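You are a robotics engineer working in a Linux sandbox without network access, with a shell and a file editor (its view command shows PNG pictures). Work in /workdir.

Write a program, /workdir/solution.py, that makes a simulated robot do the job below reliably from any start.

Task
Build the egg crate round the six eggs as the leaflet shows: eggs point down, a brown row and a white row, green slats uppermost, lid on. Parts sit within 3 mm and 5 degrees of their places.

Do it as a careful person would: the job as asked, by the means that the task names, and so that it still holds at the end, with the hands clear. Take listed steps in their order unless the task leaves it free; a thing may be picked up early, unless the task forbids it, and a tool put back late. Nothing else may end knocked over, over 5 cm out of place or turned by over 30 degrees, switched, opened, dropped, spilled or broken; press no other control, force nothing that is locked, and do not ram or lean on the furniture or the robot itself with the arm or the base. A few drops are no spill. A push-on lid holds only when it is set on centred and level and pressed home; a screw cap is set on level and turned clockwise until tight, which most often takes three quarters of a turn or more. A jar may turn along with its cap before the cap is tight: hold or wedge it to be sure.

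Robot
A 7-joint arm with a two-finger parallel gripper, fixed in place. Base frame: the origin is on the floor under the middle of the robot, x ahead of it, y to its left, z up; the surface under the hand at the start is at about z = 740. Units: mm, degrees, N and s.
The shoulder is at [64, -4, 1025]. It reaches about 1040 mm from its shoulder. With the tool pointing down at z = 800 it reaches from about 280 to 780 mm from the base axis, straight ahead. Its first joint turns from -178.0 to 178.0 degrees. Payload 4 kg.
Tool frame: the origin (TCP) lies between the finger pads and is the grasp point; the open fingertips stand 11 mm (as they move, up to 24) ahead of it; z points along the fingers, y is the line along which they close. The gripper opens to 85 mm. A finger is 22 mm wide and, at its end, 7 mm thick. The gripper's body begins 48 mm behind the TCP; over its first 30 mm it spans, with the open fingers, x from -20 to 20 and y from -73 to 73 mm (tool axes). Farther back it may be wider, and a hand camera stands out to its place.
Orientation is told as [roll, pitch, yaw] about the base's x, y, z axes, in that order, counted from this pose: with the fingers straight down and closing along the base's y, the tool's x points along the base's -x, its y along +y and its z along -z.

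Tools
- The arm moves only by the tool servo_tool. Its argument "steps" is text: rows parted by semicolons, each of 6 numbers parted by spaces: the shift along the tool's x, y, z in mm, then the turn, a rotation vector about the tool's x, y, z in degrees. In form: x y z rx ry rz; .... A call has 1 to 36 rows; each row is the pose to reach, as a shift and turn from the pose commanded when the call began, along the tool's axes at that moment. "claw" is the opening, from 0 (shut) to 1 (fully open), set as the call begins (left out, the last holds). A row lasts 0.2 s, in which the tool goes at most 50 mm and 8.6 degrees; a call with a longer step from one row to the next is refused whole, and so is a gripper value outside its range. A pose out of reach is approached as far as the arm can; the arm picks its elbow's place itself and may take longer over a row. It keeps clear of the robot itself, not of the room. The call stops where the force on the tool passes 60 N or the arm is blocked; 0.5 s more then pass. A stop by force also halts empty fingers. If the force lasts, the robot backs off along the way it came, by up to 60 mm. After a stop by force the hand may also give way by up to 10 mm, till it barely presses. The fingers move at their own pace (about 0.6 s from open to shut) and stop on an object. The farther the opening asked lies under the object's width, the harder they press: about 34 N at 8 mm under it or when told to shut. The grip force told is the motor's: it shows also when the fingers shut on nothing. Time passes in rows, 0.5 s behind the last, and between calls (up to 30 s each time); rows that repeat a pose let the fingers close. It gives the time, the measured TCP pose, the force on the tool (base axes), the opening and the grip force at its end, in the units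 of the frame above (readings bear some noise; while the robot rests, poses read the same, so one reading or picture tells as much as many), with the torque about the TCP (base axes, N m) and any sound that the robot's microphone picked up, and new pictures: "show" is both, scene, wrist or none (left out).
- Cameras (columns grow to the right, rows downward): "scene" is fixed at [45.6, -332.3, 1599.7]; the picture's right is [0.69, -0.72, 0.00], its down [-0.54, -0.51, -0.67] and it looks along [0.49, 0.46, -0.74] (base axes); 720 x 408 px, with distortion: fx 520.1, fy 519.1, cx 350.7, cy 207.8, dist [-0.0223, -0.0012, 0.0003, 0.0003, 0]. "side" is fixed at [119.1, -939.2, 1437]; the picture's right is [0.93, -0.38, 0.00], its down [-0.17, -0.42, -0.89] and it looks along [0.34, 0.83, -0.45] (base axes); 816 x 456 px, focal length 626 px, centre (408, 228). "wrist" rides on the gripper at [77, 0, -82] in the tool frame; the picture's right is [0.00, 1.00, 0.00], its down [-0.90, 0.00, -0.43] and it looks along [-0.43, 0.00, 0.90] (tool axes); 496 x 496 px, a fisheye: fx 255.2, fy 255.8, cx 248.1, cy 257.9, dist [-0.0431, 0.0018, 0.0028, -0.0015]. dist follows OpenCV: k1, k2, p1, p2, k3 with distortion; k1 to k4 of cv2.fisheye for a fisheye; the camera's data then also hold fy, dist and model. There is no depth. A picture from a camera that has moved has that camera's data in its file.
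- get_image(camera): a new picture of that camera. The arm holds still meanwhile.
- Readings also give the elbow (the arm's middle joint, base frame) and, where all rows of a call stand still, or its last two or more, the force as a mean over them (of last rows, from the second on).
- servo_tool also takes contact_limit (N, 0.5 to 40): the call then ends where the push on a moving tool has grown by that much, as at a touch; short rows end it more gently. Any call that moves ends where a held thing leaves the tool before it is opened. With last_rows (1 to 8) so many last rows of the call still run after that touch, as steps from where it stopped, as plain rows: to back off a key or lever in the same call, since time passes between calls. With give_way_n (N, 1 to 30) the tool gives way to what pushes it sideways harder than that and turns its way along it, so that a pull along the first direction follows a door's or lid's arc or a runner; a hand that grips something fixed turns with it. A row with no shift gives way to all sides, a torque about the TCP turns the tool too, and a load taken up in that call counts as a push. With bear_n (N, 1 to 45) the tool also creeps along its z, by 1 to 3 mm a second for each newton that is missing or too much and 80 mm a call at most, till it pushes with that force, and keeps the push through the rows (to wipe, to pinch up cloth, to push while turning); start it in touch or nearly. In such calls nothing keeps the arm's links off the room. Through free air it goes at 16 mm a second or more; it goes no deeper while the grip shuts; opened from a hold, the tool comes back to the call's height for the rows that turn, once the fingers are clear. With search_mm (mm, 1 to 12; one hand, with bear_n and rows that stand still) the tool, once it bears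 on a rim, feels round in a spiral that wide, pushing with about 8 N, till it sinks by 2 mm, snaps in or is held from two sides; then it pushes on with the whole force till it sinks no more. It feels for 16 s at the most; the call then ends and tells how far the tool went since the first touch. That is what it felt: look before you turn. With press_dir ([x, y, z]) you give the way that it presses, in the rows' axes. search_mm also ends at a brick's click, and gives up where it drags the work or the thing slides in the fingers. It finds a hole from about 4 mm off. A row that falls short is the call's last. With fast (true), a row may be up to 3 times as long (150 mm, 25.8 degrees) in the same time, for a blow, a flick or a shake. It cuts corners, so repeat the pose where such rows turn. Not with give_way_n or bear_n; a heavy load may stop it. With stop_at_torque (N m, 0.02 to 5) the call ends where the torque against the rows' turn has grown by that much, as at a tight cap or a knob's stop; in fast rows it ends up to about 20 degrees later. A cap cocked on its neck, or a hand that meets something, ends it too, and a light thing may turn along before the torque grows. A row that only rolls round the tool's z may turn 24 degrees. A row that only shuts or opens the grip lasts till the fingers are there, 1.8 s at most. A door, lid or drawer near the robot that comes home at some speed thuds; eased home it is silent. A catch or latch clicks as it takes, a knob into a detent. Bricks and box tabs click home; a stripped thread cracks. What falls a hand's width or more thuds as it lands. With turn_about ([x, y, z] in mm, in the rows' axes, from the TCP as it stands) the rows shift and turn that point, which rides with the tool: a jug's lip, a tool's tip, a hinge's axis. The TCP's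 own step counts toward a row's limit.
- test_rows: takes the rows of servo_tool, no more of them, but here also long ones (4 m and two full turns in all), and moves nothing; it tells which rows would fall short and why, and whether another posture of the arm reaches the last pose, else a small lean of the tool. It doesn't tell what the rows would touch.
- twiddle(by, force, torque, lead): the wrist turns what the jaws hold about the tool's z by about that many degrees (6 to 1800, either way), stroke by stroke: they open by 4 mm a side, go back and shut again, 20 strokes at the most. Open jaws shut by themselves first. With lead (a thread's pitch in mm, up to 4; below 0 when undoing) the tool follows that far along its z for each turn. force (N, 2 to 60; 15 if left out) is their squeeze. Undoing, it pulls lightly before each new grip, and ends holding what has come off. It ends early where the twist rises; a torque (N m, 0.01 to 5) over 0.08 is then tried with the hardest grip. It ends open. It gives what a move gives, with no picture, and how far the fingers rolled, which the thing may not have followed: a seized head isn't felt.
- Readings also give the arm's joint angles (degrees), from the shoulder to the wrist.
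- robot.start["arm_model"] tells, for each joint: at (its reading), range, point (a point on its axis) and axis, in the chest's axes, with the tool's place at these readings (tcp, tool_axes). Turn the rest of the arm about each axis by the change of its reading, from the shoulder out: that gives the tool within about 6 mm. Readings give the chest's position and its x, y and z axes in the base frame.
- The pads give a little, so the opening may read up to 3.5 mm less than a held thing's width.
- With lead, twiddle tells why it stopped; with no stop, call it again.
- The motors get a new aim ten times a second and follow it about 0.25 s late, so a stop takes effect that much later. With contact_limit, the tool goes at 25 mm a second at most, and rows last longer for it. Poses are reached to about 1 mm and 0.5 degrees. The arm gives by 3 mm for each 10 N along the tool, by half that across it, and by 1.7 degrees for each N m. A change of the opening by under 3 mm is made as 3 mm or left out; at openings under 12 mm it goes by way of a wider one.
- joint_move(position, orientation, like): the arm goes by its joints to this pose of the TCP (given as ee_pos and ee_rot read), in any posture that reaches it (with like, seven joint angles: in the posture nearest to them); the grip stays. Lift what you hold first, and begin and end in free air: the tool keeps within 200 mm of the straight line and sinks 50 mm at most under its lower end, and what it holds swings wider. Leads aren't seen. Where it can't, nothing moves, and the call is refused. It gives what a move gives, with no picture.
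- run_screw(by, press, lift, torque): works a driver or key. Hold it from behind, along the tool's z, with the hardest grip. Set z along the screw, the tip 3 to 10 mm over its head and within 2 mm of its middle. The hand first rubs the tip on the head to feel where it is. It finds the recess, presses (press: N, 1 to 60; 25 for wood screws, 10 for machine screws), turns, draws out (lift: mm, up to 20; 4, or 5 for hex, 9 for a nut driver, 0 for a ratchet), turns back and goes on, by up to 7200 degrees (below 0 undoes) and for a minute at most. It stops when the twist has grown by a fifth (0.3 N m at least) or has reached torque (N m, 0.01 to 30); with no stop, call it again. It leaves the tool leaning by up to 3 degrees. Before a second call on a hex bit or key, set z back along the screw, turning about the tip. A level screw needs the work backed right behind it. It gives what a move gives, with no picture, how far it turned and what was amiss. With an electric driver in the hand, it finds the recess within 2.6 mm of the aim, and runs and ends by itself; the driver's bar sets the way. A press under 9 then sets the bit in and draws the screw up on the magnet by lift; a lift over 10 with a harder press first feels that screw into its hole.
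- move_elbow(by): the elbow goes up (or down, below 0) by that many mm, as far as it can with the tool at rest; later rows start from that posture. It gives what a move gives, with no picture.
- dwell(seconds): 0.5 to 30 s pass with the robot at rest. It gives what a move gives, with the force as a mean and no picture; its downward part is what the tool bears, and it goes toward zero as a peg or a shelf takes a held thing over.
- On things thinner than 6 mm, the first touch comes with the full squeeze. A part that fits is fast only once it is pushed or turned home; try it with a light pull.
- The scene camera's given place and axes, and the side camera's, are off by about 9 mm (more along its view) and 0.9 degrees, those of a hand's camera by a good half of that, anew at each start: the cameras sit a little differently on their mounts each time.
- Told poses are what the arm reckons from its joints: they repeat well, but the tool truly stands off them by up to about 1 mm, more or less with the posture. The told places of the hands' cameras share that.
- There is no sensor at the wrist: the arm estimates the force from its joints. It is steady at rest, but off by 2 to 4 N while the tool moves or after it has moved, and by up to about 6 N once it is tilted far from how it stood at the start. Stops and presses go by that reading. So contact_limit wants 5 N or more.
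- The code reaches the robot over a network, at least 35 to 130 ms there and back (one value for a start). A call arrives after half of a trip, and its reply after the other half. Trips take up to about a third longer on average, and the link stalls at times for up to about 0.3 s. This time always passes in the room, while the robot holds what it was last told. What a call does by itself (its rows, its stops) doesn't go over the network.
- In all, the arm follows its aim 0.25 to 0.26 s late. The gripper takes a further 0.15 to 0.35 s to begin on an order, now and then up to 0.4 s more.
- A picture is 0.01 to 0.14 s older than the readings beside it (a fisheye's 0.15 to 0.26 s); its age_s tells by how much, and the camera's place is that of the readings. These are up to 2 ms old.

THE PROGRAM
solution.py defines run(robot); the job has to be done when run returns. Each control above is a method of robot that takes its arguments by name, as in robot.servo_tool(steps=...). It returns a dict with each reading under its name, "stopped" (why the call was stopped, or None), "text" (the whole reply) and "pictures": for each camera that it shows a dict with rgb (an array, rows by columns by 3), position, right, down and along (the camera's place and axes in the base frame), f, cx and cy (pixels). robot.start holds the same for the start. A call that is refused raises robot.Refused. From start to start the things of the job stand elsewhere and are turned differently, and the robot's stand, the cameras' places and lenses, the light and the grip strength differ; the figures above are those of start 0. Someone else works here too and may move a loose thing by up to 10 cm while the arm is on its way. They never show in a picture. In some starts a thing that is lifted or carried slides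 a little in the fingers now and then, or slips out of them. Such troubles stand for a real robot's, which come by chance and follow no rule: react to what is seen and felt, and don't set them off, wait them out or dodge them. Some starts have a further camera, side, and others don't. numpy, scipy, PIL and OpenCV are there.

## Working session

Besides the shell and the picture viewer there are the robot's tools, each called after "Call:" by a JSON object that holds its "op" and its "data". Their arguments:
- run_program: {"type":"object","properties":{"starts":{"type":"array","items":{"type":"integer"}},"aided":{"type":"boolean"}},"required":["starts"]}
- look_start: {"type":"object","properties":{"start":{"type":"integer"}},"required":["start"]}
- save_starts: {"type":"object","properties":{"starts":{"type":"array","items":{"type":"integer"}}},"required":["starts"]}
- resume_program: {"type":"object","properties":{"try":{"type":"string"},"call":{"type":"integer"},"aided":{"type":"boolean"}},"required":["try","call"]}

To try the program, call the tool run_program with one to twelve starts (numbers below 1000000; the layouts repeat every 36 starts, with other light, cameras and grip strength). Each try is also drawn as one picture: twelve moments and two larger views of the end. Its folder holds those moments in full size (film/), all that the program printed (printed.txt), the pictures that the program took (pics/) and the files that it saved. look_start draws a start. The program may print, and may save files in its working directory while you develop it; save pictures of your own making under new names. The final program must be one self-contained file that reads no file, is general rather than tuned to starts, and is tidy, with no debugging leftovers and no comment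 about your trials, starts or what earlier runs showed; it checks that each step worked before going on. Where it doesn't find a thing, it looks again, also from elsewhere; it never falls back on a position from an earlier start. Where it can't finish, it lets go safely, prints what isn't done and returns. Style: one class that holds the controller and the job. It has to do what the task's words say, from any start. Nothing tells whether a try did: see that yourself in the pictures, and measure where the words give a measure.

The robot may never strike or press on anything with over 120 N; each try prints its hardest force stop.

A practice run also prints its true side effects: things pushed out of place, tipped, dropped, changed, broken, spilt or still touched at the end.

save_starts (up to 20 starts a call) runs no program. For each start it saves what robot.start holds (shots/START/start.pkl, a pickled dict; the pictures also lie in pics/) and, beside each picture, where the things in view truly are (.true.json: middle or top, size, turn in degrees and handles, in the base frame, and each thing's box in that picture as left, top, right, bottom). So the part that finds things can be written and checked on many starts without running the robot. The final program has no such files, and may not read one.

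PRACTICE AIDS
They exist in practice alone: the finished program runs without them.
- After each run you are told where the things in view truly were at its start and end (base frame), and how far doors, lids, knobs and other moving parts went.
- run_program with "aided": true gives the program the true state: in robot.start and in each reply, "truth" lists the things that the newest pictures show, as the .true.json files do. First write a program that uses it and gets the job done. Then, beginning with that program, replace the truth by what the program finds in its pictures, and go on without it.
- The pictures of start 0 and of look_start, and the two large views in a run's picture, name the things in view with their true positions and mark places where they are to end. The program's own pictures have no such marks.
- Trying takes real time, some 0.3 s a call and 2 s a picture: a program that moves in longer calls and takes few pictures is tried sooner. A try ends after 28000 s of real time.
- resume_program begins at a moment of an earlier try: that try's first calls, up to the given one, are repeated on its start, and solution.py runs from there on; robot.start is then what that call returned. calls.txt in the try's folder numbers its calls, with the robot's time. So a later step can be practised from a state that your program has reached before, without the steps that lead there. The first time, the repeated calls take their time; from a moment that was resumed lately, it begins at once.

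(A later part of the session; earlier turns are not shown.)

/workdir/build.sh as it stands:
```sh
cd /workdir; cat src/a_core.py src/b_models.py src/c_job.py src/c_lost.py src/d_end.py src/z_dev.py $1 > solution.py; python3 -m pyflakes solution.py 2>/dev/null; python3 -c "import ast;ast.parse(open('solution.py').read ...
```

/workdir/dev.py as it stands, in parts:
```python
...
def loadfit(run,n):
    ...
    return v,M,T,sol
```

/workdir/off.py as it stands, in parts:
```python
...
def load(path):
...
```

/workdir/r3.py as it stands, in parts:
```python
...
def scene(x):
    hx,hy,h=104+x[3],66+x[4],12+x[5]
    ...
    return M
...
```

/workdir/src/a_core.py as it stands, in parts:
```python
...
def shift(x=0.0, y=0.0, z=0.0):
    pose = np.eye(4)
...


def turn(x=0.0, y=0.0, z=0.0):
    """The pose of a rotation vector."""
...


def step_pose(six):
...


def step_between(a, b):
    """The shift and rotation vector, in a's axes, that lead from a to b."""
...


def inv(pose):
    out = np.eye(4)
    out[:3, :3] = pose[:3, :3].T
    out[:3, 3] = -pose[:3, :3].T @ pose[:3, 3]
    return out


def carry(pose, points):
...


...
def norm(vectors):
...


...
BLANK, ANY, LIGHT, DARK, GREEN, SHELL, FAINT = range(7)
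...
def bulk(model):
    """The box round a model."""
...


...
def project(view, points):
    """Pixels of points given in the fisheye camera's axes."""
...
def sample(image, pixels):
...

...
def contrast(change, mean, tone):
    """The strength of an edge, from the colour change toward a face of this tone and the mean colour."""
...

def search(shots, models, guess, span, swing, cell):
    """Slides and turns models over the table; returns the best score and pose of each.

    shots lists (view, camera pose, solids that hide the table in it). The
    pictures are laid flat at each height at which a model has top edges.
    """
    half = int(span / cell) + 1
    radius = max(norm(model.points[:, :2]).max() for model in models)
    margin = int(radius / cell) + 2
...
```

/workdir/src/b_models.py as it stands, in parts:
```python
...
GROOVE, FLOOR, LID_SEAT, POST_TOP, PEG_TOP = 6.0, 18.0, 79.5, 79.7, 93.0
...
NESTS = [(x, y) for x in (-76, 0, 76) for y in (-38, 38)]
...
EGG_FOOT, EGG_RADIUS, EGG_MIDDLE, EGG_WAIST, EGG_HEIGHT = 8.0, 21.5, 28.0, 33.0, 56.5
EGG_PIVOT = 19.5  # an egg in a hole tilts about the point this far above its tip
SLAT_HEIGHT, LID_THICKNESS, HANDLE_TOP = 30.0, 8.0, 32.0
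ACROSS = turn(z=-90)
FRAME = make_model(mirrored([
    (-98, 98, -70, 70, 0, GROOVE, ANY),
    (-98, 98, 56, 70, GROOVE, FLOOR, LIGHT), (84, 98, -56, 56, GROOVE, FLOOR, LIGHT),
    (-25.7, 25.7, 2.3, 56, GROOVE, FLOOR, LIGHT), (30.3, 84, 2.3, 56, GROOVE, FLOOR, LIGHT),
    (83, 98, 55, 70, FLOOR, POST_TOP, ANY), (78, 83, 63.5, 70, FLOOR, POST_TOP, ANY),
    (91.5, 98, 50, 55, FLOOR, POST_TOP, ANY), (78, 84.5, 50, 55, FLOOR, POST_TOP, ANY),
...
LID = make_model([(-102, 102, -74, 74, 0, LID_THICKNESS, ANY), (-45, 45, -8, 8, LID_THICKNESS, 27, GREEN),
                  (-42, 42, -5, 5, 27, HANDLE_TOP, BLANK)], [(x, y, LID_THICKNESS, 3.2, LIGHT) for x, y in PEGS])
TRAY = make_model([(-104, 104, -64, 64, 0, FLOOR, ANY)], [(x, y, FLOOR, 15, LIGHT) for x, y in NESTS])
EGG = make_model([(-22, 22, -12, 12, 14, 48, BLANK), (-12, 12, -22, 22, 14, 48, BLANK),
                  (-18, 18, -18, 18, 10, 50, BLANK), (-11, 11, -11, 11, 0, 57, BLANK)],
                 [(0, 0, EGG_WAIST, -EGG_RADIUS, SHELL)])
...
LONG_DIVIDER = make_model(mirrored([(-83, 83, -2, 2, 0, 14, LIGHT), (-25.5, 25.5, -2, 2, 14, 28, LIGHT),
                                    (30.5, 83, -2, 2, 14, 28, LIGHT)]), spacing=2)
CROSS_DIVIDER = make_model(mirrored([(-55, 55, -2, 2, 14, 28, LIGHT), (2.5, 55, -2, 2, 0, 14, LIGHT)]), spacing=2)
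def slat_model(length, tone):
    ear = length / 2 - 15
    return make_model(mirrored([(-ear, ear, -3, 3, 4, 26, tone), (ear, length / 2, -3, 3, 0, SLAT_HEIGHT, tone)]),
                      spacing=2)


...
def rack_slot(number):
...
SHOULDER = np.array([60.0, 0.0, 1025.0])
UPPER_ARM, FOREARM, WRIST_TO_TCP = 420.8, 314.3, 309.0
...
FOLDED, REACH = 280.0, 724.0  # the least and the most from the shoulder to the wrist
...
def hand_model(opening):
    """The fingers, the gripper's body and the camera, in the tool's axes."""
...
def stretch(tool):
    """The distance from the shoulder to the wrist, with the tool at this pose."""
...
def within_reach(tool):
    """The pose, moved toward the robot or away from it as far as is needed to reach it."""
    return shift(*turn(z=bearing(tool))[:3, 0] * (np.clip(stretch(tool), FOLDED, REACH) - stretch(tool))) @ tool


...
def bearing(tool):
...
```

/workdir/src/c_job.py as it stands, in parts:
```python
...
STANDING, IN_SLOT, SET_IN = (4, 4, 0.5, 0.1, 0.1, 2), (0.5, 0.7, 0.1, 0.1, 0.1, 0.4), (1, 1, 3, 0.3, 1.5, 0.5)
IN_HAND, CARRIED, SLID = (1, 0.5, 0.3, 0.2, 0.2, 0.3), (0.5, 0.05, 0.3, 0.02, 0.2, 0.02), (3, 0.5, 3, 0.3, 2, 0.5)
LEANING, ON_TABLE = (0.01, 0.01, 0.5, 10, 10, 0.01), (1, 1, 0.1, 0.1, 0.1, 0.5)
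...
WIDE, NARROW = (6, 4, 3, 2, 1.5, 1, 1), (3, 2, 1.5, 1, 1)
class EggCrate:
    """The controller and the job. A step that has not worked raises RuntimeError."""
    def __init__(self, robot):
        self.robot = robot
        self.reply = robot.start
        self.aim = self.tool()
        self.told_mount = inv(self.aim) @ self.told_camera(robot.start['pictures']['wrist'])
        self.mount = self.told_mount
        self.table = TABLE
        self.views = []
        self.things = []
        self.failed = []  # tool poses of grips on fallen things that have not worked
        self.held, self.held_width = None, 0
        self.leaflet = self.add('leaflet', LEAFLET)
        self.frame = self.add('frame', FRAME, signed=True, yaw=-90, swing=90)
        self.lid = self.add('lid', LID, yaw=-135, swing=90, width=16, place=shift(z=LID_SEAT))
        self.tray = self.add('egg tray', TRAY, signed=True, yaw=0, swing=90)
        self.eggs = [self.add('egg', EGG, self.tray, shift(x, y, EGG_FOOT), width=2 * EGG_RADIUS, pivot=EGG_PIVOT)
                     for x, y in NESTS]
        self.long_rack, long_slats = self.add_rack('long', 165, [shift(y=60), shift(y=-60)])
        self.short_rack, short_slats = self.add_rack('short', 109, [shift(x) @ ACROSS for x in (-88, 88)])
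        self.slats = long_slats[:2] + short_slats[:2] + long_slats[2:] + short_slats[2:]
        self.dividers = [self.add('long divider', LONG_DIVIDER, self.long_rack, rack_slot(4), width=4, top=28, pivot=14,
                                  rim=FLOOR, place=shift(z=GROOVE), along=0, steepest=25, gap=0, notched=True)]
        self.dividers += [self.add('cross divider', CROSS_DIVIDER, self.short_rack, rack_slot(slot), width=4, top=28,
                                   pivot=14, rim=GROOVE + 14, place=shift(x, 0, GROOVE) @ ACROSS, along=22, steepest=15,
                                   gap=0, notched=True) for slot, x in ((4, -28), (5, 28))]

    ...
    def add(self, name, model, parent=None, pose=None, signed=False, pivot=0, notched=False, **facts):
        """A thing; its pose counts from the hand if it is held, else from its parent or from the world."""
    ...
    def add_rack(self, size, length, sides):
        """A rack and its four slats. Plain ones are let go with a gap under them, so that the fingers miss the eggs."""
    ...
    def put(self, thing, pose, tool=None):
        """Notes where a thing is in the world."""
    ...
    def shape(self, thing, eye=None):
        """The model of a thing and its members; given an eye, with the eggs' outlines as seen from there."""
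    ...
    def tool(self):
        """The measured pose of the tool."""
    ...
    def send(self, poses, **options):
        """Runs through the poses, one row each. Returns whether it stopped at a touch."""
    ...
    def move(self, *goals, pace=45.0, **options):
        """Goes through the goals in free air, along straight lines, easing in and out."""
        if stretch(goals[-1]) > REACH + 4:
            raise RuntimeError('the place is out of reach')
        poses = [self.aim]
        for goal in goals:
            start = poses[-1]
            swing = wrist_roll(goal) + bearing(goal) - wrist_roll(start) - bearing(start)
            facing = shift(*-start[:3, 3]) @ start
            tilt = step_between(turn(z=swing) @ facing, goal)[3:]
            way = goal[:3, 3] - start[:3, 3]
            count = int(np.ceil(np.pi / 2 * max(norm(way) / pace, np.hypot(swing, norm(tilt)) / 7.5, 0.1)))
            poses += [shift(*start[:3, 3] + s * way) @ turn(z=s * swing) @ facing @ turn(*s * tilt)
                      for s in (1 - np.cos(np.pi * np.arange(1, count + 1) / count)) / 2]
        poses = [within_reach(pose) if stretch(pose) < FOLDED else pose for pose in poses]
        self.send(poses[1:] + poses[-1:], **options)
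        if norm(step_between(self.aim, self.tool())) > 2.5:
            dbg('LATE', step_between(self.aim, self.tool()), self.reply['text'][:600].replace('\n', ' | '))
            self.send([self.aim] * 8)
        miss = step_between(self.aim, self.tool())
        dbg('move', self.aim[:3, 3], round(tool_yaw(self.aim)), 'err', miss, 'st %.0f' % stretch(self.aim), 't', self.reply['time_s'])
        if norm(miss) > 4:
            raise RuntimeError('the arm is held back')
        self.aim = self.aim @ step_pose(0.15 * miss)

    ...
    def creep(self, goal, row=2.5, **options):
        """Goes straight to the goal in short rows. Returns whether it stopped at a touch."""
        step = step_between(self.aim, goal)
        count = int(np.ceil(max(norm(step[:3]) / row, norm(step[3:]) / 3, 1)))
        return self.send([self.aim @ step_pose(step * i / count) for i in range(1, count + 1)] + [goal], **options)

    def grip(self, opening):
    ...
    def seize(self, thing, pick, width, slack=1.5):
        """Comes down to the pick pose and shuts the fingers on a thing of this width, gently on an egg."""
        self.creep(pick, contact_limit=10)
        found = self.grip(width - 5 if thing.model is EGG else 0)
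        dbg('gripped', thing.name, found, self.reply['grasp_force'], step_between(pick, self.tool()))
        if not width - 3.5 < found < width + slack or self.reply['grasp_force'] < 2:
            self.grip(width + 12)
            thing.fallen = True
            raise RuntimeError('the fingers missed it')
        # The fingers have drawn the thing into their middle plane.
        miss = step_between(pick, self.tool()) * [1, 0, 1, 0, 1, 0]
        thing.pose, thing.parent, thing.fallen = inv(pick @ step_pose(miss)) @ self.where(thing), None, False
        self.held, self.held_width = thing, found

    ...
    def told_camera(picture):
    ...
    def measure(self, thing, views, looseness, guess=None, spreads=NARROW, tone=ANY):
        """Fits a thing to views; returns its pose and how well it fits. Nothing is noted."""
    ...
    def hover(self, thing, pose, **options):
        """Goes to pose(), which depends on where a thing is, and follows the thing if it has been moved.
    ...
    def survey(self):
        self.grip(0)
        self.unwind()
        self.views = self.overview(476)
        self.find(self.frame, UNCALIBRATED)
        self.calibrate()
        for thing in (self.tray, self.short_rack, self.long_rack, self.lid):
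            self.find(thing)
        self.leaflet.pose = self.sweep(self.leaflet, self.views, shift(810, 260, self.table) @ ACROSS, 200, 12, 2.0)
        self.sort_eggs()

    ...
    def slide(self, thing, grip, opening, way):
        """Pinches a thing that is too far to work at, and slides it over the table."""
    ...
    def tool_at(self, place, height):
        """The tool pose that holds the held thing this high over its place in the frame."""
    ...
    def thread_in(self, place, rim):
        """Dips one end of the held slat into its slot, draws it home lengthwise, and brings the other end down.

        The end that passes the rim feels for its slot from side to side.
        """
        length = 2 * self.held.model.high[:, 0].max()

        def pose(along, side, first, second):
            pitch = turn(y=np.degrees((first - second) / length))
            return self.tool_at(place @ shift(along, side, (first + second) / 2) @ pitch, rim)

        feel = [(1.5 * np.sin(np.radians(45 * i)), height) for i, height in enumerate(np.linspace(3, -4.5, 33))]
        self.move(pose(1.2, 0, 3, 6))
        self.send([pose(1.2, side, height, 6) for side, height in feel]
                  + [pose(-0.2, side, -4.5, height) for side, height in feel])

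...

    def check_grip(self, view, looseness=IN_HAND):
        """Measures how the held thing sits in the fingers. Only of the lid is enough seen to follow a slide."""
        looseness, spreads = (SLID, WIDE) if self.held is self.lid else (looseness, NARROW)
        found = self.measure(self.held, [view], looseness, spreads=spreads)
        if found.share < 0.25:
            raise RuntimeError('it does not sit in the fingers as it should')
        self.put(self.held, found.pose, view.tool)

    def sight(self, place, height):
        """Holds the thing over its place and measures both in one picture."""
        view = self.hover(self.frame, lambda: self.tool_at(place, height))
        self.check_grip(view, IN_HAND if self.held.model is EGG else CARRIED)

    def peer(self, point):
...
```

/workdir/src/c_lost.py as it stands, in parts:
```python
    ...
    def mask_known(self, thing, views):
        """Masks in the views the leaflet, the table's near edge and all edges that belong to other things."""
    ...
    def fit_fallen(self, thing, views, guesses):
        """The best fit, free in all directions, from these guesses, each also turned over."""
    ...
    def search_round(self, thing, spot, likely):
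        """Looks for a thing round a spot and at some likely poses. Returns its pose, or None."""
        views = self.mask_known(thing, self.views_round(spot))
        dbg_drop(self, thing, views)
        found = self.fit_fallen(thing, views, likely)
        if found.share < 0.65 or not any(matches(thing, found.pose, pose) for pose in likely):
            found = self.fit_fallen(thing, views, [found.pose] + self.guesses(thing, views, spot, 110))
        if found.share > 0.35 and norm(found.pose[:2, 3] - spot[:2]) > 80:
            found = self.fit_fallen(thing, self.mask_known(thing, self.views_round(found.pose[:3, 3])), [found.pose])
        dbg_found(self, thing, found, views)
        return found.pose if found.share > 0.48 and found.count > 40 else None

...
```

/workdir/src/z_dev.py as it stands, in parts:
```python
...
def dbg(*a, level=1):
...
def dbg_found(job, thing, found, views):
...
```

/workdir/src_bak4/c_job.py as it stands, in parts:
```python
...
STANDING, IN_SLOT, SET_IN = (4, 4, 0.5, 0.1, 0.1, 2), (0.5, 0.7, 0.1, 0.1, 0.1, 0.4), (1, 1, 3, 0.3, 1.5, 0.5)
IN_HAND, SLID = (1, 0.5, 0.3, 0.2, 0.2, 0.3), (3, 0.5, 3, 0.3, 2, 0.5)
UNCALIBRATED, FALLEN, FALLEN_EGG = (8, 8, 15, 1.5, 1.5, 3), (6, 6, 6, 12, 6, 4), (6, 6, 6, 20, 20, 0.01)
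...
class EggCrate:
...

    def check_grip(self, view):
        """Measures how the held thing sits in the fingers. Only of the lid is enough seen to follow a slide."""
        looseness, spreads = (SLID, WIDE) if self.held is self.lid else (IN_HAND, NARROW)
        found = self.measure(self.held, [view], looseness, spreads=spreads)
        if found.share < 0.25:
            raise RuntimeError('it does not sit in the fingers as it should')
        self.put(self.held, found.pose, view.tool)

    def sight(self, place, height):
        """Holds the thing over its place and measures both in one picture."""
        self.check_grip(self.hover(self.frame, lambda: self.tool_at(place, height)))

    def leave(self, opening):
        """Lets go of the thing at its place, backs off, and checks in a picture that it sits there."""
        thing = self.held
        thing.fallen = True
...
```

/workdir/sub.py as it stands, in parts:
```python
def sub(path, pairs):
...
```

```bash
cd /workdir; cp -r src src_bak7; cat > e19.py <<'E'
from off import *
import json
from multiprocessing import Pool
class R:
    pass
def job(d):
    fs=sorted(glob.glob(d+'/pics/*wrist.png'))[1:4]
    name,v,model,T,solids,mount=pickle.load(open(d+'/fit0012.pkl','rb'))
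    _,_,_,_,_,m0=pickle.load(open(d+'/fit0001.pkl','rb'))
    j=EggCrate.__new__(EggCrate); j.things=[]; j.held=None; j.table=740.; j.mount=mount
    j.frame=j.add('frame', FRAME, signed=True, yaw=-90, swing=90)
    j.lid = j.add('lid', LID, yaw=-135, swing=90, width=16, place=shift(z=LID_SEAT))
    j.tray = j.add('egg tray', TRAY, signed=True, yaw=0, swing=90)
    j.eggs = [j.add('egg', EGG, j.tray, shift(x, y, EGG_FOOT), width=2 * EGG_RADIUS, pivot=EGG_PIVOT) for x, y in NESTS]
    j.long_rack,_=j.add_rack('long', 165, [shift(y=60), shift(y=-60)])
    j.short_rack,_= j.add_rack('short', 109, [shift(x) @ ACROSS for x in (-88, 88)])
    j.add('long divider', LONG_DIVIDER, j.long_rack, rack_slot(4))
    for s in (4,5): j.add('cross divider', CROSS_DIVIDER, j.short_rack, rack_slot(s))
    views=[]
    for f in fs:
        c=json.load(open(f[:-3]+'json')); rgb=cv2.imread(f)[...,::-1]
        views.append(Record(image=cv2.GaussianBlur(rgb.astype(np.float32),(0,0),0.6),mask=np.ones((496,496),np.uint8),dist=np.array(c['dist']),focal=np.array([c['f'],c['fy']]),centre=np.array([c['cx'],c['cy']]),tool=EggCrate.told_camera(c)@inv(m0),hand=hand_model(0)))
    out=d[5:]
    for th in (j.frame,j.tray,j.long_rack,j.short_rack,j.lid):
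        taken=[(bulk(j.shape(t)),t.pose) for t in j.things if t.signed and t is not th and t.pose is not None]
        def sw(extra):
            shots=[(v,v.tool@j.mount,[(v.hand,v.tool)]+taken+extra) for v in views]
            return search(shots,[j.shape(th)],shift(620,280,740)@turn(z=th.yaw),560,th.swing,4.0)[0]
        a=sw([]); b=sw([(bulk(j.shape(th)),a.pose)]); th.pose=a.pose
        out+=' | %s %.2f/%.2f %d,%d'%(th.name[:5],a.score,b.score,*a.pose[:2,3])
    print(out,flush=True)
if __name__=='__main__':
    with Pool(2) as p: p.map(job,sorted(glob.glob('runs/017_start*')+glob.glob('runs/027_start*')+glob.glob('runs/028_start*')),1)
E
time python3 e19.py
```

```text
017_start44 | frame 0.45/0.12 616,228 | egg t 0.35/0.17 748,-144 | long  0.54/0.36 528,468 | short 0.51/0.13 464,16 | lid 0.50/0.18 576,668
017_start45 | frame 0.43/0.11 632,240 | egg t 0.36/0.18 592,-140 | long  0.52/0.34 504,484 | short 0.48/0.15 528,44 | lid 0.44/0.19 580,688
017_start46 | frame 0.44/0.12 616,248 | egg t 0.36/0.19 656,-156 | long  0.49/0.32 504,472 | short 0.43/0.11 476,24 | lid 0.47/0.17 528,692
017_start47 | frame 0.51/0.12 648,236 | egg t 0.42/0.15 528,-132 | long  0.49/0.32 540,464 | short 0.47/0.12 540,40 | lid 0.49/0.19 620,712
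017_start51 | frame 0.43/0.14 660,252 | egg t 0.33/0.17 712,-124 | long  0.46/0.31 520,468 | short 0.44/0.11 528,48 | lid 0.49/0.16 608,712
017_start52 | frame 0.45/0.12 672,224 | egg t 0.40/0.15 548,-156 | long  0.47/0.32 568,452 | short 0.42/0.10 516,12 | lid 0.47/0.22 572,676
017_start53 | frame 0.45/0.11 624,236 | egg t 0.41/0.15 540,-128 | long  0.48/0.32 604,464 | short 0.47/0.11 540,40 | lid 0.43/0.20 516,696
017_start54 | frame 0.45/0.10 624,228 | egg t 0.38/0.22 588,-128 | long  0.48/0.34 440,452 | short 0.46/0.11 540,44 | lid 0.42/0.20 504,684
017_start55 | frame 0.35/0.13 688,236 | egg t 0.34/0.16 672,-148 | long  0.46/0.28 544,468 | short 0.40/0.13 528,44 | lid 0.44/0.18 624,680
017_start56 | frame 0.35/0.11 636,240 | egg t 0.37/0.17 600,-136 | long  0.55/0.31 568,464 | short 0.45/0.13 540,48 | lid 0.47/0.20 508,692
017_start57 | frame 0.41/0.13 680,240 | egg t 0.37/0.19 632,-112 | long  0.52/0.32 488,476 | short 0.46/0.12 548,40 | lid 0.44/0.19 664,684
017_start59 | frame 0.42/0.12 616,228 | egg t 0.36/0.17 624,-164 | long  0.54/0.32 544,476 | short 0.46/0.13 536,40 | lid 0.46/0.21 636,692
027_start41 | frame 0.45/0.11 608,228 | egg t 0.40/0.18 516,-124 | long  0.56/0.32 492,476 | short 0.47/0.14 540,40 | lid 0.43/0.23 492,660
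027_start43 | frame 0.45/0.15 652,240 | egg t 0.38/0.17 612,-104 | long  0.49/0.33 532,464 | short 0.46/0.12 540,52 | lid 0.50/0.18 632,696
027_start48 | frame 0.45/0.12 632,232 | egg t 0.40/0.17 620,-156 | long  0.41/0.32 592,452 | short 0.43/0.10 496,4 | lid 0.44/0.18 728,708
027_start50 | frame 0.46/0.14 608,236 | egg t 0.38/0.16 628,-160 | long  0.49/0.32 536,480 | short 0.46/0.15 528,48 | lid 0.42/0.20 720,704
028_start72 | frame 0.41/0.12 652,236 | egg t 0.36/0.16 588,-152 | long  0.51/0.32 544,464 | short 0.43/0.17 548,40 | lid 0.47/0.21 644,688
028_start73 | frame 0.42/0.13 612,236 | egg t 0.34/0.16 692,-152 | long  0.46/0.32 576,456 | short 0.44/0.10 504,44 | lid 0.50/0.17 580,692
028_start74 | frame 0.41/0.11 652,232 | egg t 0.34/0.19 736,-128 | long  0.47/0.32 520,456 | short 0.46/0.12 540,48 | lid 0.46/0.19 708,704
028_start75 | frame 0.47/0.13 656,248 | egg t 0.33/0.19 724,-136 | long  0.51/0.33 480,476 | short 0.49/0.10 508,36 | lid 0.51/0.20 564,704
028_start76 | frame 0.52/0.12 640,240 | egg t 0.37/0.21 592,-160 | long  0.46/0.33 488,480 | short 0.43/0.12 564,20 | lid 0.45/0.24 604,700
028_start77 | frame 0.45/0.11 608,228 | egg t 0.42/0.19 516,-124 | long  0.54/0.32 492,476 | short 0.47/0.13 540,40 | lid 0.46/0.22 492,660
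028_start78 | frame 0.39/0.14 664,232 | egg t 0.35/0.22 636,-160 | long  0.41/0.32 436,448 | short 0.48/0.12 500,20 | lid 0.50/0.18 632,696
028_start79 | frame 0.45/0.13 652,240 | egg t 0.38/0.17 612,-104 | long  0.52/0.33 536,464 | short 0.47/0.14 540,52 | lid 0.51/0.20 636,700
028_start80 | frame 0.40/0.12 620,228 | egg t 0.34/0.16 748,-144 | long  0.52/0.34 528,472 | short 0.48/0.12 464,24 | lid 0.50/0.17 576,672
028_start81 | frame 0.33/0.12 632,240 | egg t 0.37/0.17 596,-144 | long  0.45/0.30 504,480 | short 0.41/0.11 528,48 | lid 0.49/0.17 580,688
028_start82 | frame 0.46/0.12 616,248 | egg t 0.37/0.20 656,-156 | long  0.53/0.33 508,464 | short 0.45/0.12 480,32 | lid 0.46/0.20 532,692
028_start83 | frame 0.46/0.12 648,240 | egg t 0.38/0.16 532,-128 | long  0.47/0.32 540,464 | short 0.46/0.13 540,48 | lid 0.47/0.17 620,716
real	8m42.305s
user	16m43.815s
sys	0m23.812s
```

```bash
cd /workdir; cat > e20.py <<'E'
import pickle,numpy as np
offs,out=pickle.load(open('v/ends.pkl','rb'))
D={}
for g,A in out:
    S=np.einsum('vko,k->vo',A,[1,0,.7,.5,-.5]); e=offs[(S.mean(0)-0.004*abs(offs)).argmax()]
    e2=offs[(S[:2].mean(0)-0.004*abs(offs)).argmax()]
    if abs(e2-e)>0.7: print('two views differ',g['run'],g['name'],round(e,1),round(e2,1))
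    t=[x for x in g['truth'][1:2] if abs(x)<16]
    if t: D.setdefault(g['name'],[]).append((e,t[0]))
for k,v in D.items():
    v=np.array(v); print(k,len(v),'e',np.median(v[:,0]).round(2),'truth',np.median(v[:,1]).round(2),'diff',np.median(v[:,0]-v[:,1]).round(2),np.std(v[:,0]-v[:,1]).round(2))
E
python3 e20.py; python3 - <<'E'
import json
for t in json.load(open('/workdir/start0/pics/000_scene.true.json')) if __import__('os').path.exists('/workdir/start0/pics/000_scene.true.json') else []: print(t)
import glob
f=sorted(glob.glob('/workdir/shots/*/pics/*scene.true.json'))[0]
d=json.load(open(f)); d=d if isinstance(d,list) else d.get('things',d)
for t in d:
    if 'divider' in t['name'] or 'slat' in t['name']: print(t['name'],t['size'])
E
cat > e21.py <<'E'
from off import *
from multiprocessing import Pool
def job(path):
    try: j,th,views,tr=load(path)
    except Exception as e: return
    if th.model is EGG or th is j.lid: return
    j.mask_known(th,views)
    out=''
    key=th.name.split()[-1]
    for parent,pose in ((j.frame,th.place),th.home):
        P=parent.pose@pose; c=carry(P,[0,0,th.pivot])
        d=min([norm(c-t['centre']) for t in tr if key in t['name'] and 'frame' not in t['name']] or [99])
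        fs=[j.measure(th,views,(1,0.7,0.1,2,0.1,0.4),P,NARROW,tone) for tone in (ANY,FAINT)]
        if fs[0].count>40: out+=' | %s %s %.2f %.2f/%d'%(parent.name[:5],'THERE' if d<4 else '%.0f'%d,fs[0].share,fs[1].share,fs[0].count)
    if out: print(path[9:-4],path[5:8],th.name,out,flush=True)
if __name__=='__main__':
    P=sorted(glob.glob('runs/0*/drop*.pkl')); print(len(P))
    with Pool(2) as p: p.map(job,P,1)
E
time python3 e21.py > v/e21.txt; grep -c . v/e21.txt; grep THERE v/e21.txt; grep -v THERE v/e21.txt | grep -E ' 0\.[5-9][0-9]'
```

```text
two views differ 028_start74 cross divider 0.6 1.6
long divider 9 e -0.1 truth -0.75 diff 0.65 0.59
cross divider 18 e 0.6 truth 0.38 diff 0.27 0.42
long plain slat 18 e 0.15 truth -0.49 diff 0.84 0.98
short plain slat 18 e 0.1 truth -0.12 diff 0.27 0.36
long green slat 19 e -0.0 truth -0.23 diff 0.42 0.89
short green slat 31 e 0.1 truth 0.03 diff -0.05 0.48
long slat [165.0, 6.0, 30.0]
short slat [109.0, 6.0, 30.0]
long slat [165.0, 6.0, 30.0]
short slat [109.0, 6.0, 30.0]
long slat [165.0, 6.0, 30.0]
short slat [109.0, 6.0, 30.0]
long slat [165.0, 6.0, 30.0]
short slat [109.0, 6.0, 30.0]
long divider [166.0, 4.0, 28.0]
cross divider [110.0, 4.0, 28.0]
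cross divider [110.0, 4.0, 28.0]
248
start37/drop16 026 short plain slat  | short THERE 0.94 0.94/486
start37/drop2 026 cross divider  | frame 29 0.04 0.05/189 | short THERE 0.17 0.21/419
start43/drop35 027 long plain slat  | frame 121 0.19 0.22/448 | long  THERE 0.96 0.96/774
start48/drop6 027 cross divider  | frame 28 0.16 0.07/233 | short THERE 0.73 0.82/340
start75/drop1 028 long divider  | frame 214 0.16 0.22/195 | long  THERE 0.66 0.72/608
start76/drop1 028 long divider  | frame 223 0.15 0.16/164 | long  THERE 0.79 0.83/597
start39/drop1 026 long divider  | frame 215 0.17 0.14/240 | long  13 0.56 0.61/575
real	2m38.377s
user	4m56.033s
sys	0m11.887s
```

```bash
cd /workdir; cat > u6.py <<'E'
from sub import sub
sub('src/a_core.py',[
('''def inv(pose):''','''def rows_between(a, b, length, angle):
    """Poses that lead from a to b in equal steps of this length and angle at most."""
    step = step_between(a, b)
    count = int(np.ceil(max(norm(step[:3]) / length, norm(step[3:]) / angle, 1)))
    return [a @ step_pose(step * i / count) for i in range(1, count + 1)]


def inv(pose):'''),
('''def search(shots,''','''def end_offset(views, part, in_camera):
    """How much farther along its length a held part lies than its pose says, by the end under the camera."""
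    half, side, top = part.model.high.max(0)
    offsets = np.arange(-14, 14.05, 0.1)
    middle, run = np.linspace(1 - side, side - 1, 5), np.linspace(1, 4, 7)

    def edge(view, along, across, step):
        points = np.stack(np.broadcast_arrays(offsets[:, None] - half + along, across, top), -1)
        a, b = (sample(view.image, project(view, carry(in_camera, points + s * np.array(step)))) for s in (1, -1))
        return np.tanh(contrast(a - b, (a + b) / 2, FAINT) / 0.25).mean(1)

    # Across the top there is an edge at the end and at a slat's ear; the side edges go no farther than the end.
    marks = [(1, 0, middle, (0.6, 0, 0)), (0 if part.notched else 0.7, EAR, middle, (0.6, 0, 0))]
    marks += [(0.25 * way, way * run, y, (0, 0.8, 0)) for way in (1, -1) for y in (side, -side)]
    score = np.mean([sum(weight * edge(view, *mark) for weight, *mark in marks) for view in views], 0)
    return offsets[(score - 0.004 * abs(offsets)).argmax()]


def search(shots,''')])
sub('src/b_models.py',[
('SLAT_HEIGHT, LID_THICKNESS, HANDLE_TOP = 30.0, 8.0, 32.0','SLAT_HEIGHT, EAR, LID_THICKNESS, HANDLE_TOP = 30.0, 15.0, 8.0, 32.0'),
('ear = length / 2 - 15','ear = length / 2 - EAR'),
('''    return shift(*turn(z=bearing(tool))[:3, 0] * (np.clip(stretch(tool), FOLDED, REACH) - stretch(tool))) @ tool
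''','''    x, y, z = carry(tool, [0, 0, -WRIST_TO_TCP]) - SHOULDER
    radius = np.sqrt(max(np.clip(stretch(tool), FOLDED, REACH) ** 2 - z ** 2, 0))
    return shift(*turn(z=bearing(tool))[:3, 0] * (radius - np.hypot(x, y))) @ tool
''')])
sub('src/c_job.py',[
('''IN_HAND, CARRIED, SLID = (1, 0.5, 0.3, 0.2, 0.2, 0.3), (0.5, 0.05, 0.3, 0.02, 0.2, 0.02), (3, 0.5, 3, 0.3, 2, 0.5)''',
 '''IN_HAND, SLID = (1, 0.5, 0.3, 0.2, 0.2, 0.3), (3, 0.5, 3, 0.3, 2, 0.5)'''),
('''        self.held, self.held_width = None, 0
''','''        self.held, self.held_width, self.held_views = None, 0, []
'''),
('''        self.send(poses[1:] + poses[-1:], **options)
''','''        rows = [row for a, b in zip(poses, poses[1:]) for row in rows_between(a, b, 48, 8.2)]
        self.send(rows + rows[-1:], **options)
'''),
('''        step = step_between(self.aim, goal)
        count = int(np.ceil(max(norm(step[:3]) / row, norm(step[3:]) / 3, 1)))
        return self.send([self.aim @ step_pose(step * i / count) for i in range(1, count + 1)] + [goal], **options)
''','''        return self.send(rows_between(self.aim, goal, row, 3) + [goal], **options)
'''),
('self.held, self.held_width = thing, found','self.held, self.held_width, self.held_views = thing, found, []'),
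('(self.tray, self.short_rack, self.long_rack, self.lid)','(self.tray, self.long_rack, self.short_rack, self.lid)'),
('''        self.move(pose(1.2, 0, 3, 6))
        self.send([pose(1.2, side, height, 6) for side, height in feel]
                  + [pose(-0.2, side, -4.5, height) for side, height in feel])''','''        self.move(pose(1.5, 0, 3, 6))
        self.send([pose(1.5, side, height, 6) for side, height in feel]
                  + [pose(-0.9, side, -4.5, height) for side, height in feel])'''),
('''    def check_grip(self, view, looseness=IN_HAND):
        """Measures how the held thing sits in the fingers. Only of the lid is enough seen to follow a slide."""
        looseness, spreads = (SLID, WIDE) if self.held is self.lid else (looseness, NARROW)
        found = self.measure(self.held, [view], looseness, spreads=spreads)
        if found.share < 0.25:
            raise RuntimeError('it does not sit in the fingers as it should')
        self.put(self.held, found.pose, view.tool)
''','''    def check_grip(self, view):
        """Measures how the held thing sits in the fingers. Of a slat or divider, later views tell where it ends."""
        thing = self.held
        self.held_views.append(view)
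        if thing.model is EGG or thing is self.lid or len(self.held_views) == 1:
            looseness, spreads = (SLID, WIDE) if thing is self.lid else (IN_HAND, NARROW)
            found = self.measure(thing, [view], looseness, spreads=spreads)
            if found.share < 0.15:
                raise RuntimeError('it does not sit in the fingers as it should')
            self.put(thing, found.pose, view.tool)
        else:
            offset = end_offset(self.held_views, thing, inv(self.mount) @ thing.pose)
            dbg('END', thing.name, offset)
            thing.pose = thing.pose @ shift(offset)
'''),
('''        view = self.hover(self.frame, lambda: self.tool_at(place, height))
        self.check_grip(view, IN_HAND if self.held.model is EGG else CARRIED)
''','''        self.check_grip(self.hover(self.frame, lambda: self.tool_at(place, height)))
'''),
])
sub('src/c_lost.py',[
('''        found = self.fit_fallen(thing, views, likely)
        if found.share''','''        found = self.fit_fallen(thing, views, likely)
        for pose in [pose for pose in likely if pose[2, 2] > 0.999 and thing.model is not EGG]:
            upright = self.measure(thing, views, IN_SLOT, pose, tone=FAINT)
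            if upright.count > 40 and upright.share > max(0.65, found.share - 0.06):
                dbg_found(self, thing, upright, views)
                return upright.pose
        if found.share''')])
E
python3 u6.py; sh build.sh; cat > e22.py <<'E'
from e16 import *
import off
offs,out=pickle.load(open('v/ends.pkl','rb'))
worst=0
for g,A in out[::4]:
    E=[loadfit(g['run'],n) for n in g['fits'][:3]]; v,M,T,_=E[0]
    e=offs[(np.einsum('vko,k->vo',A,[1,0,.7,.5,-.5]).mean(0)-0.004*abs(offs)).argmax()]
    e2=off.end_offset([x[0] for x in E],Record(model=M,notched='divider' in g['name']),T)
    worst=max(worst,abs(e-e2))
print(worst)
E
python3 e22.py
```

```text
0
```

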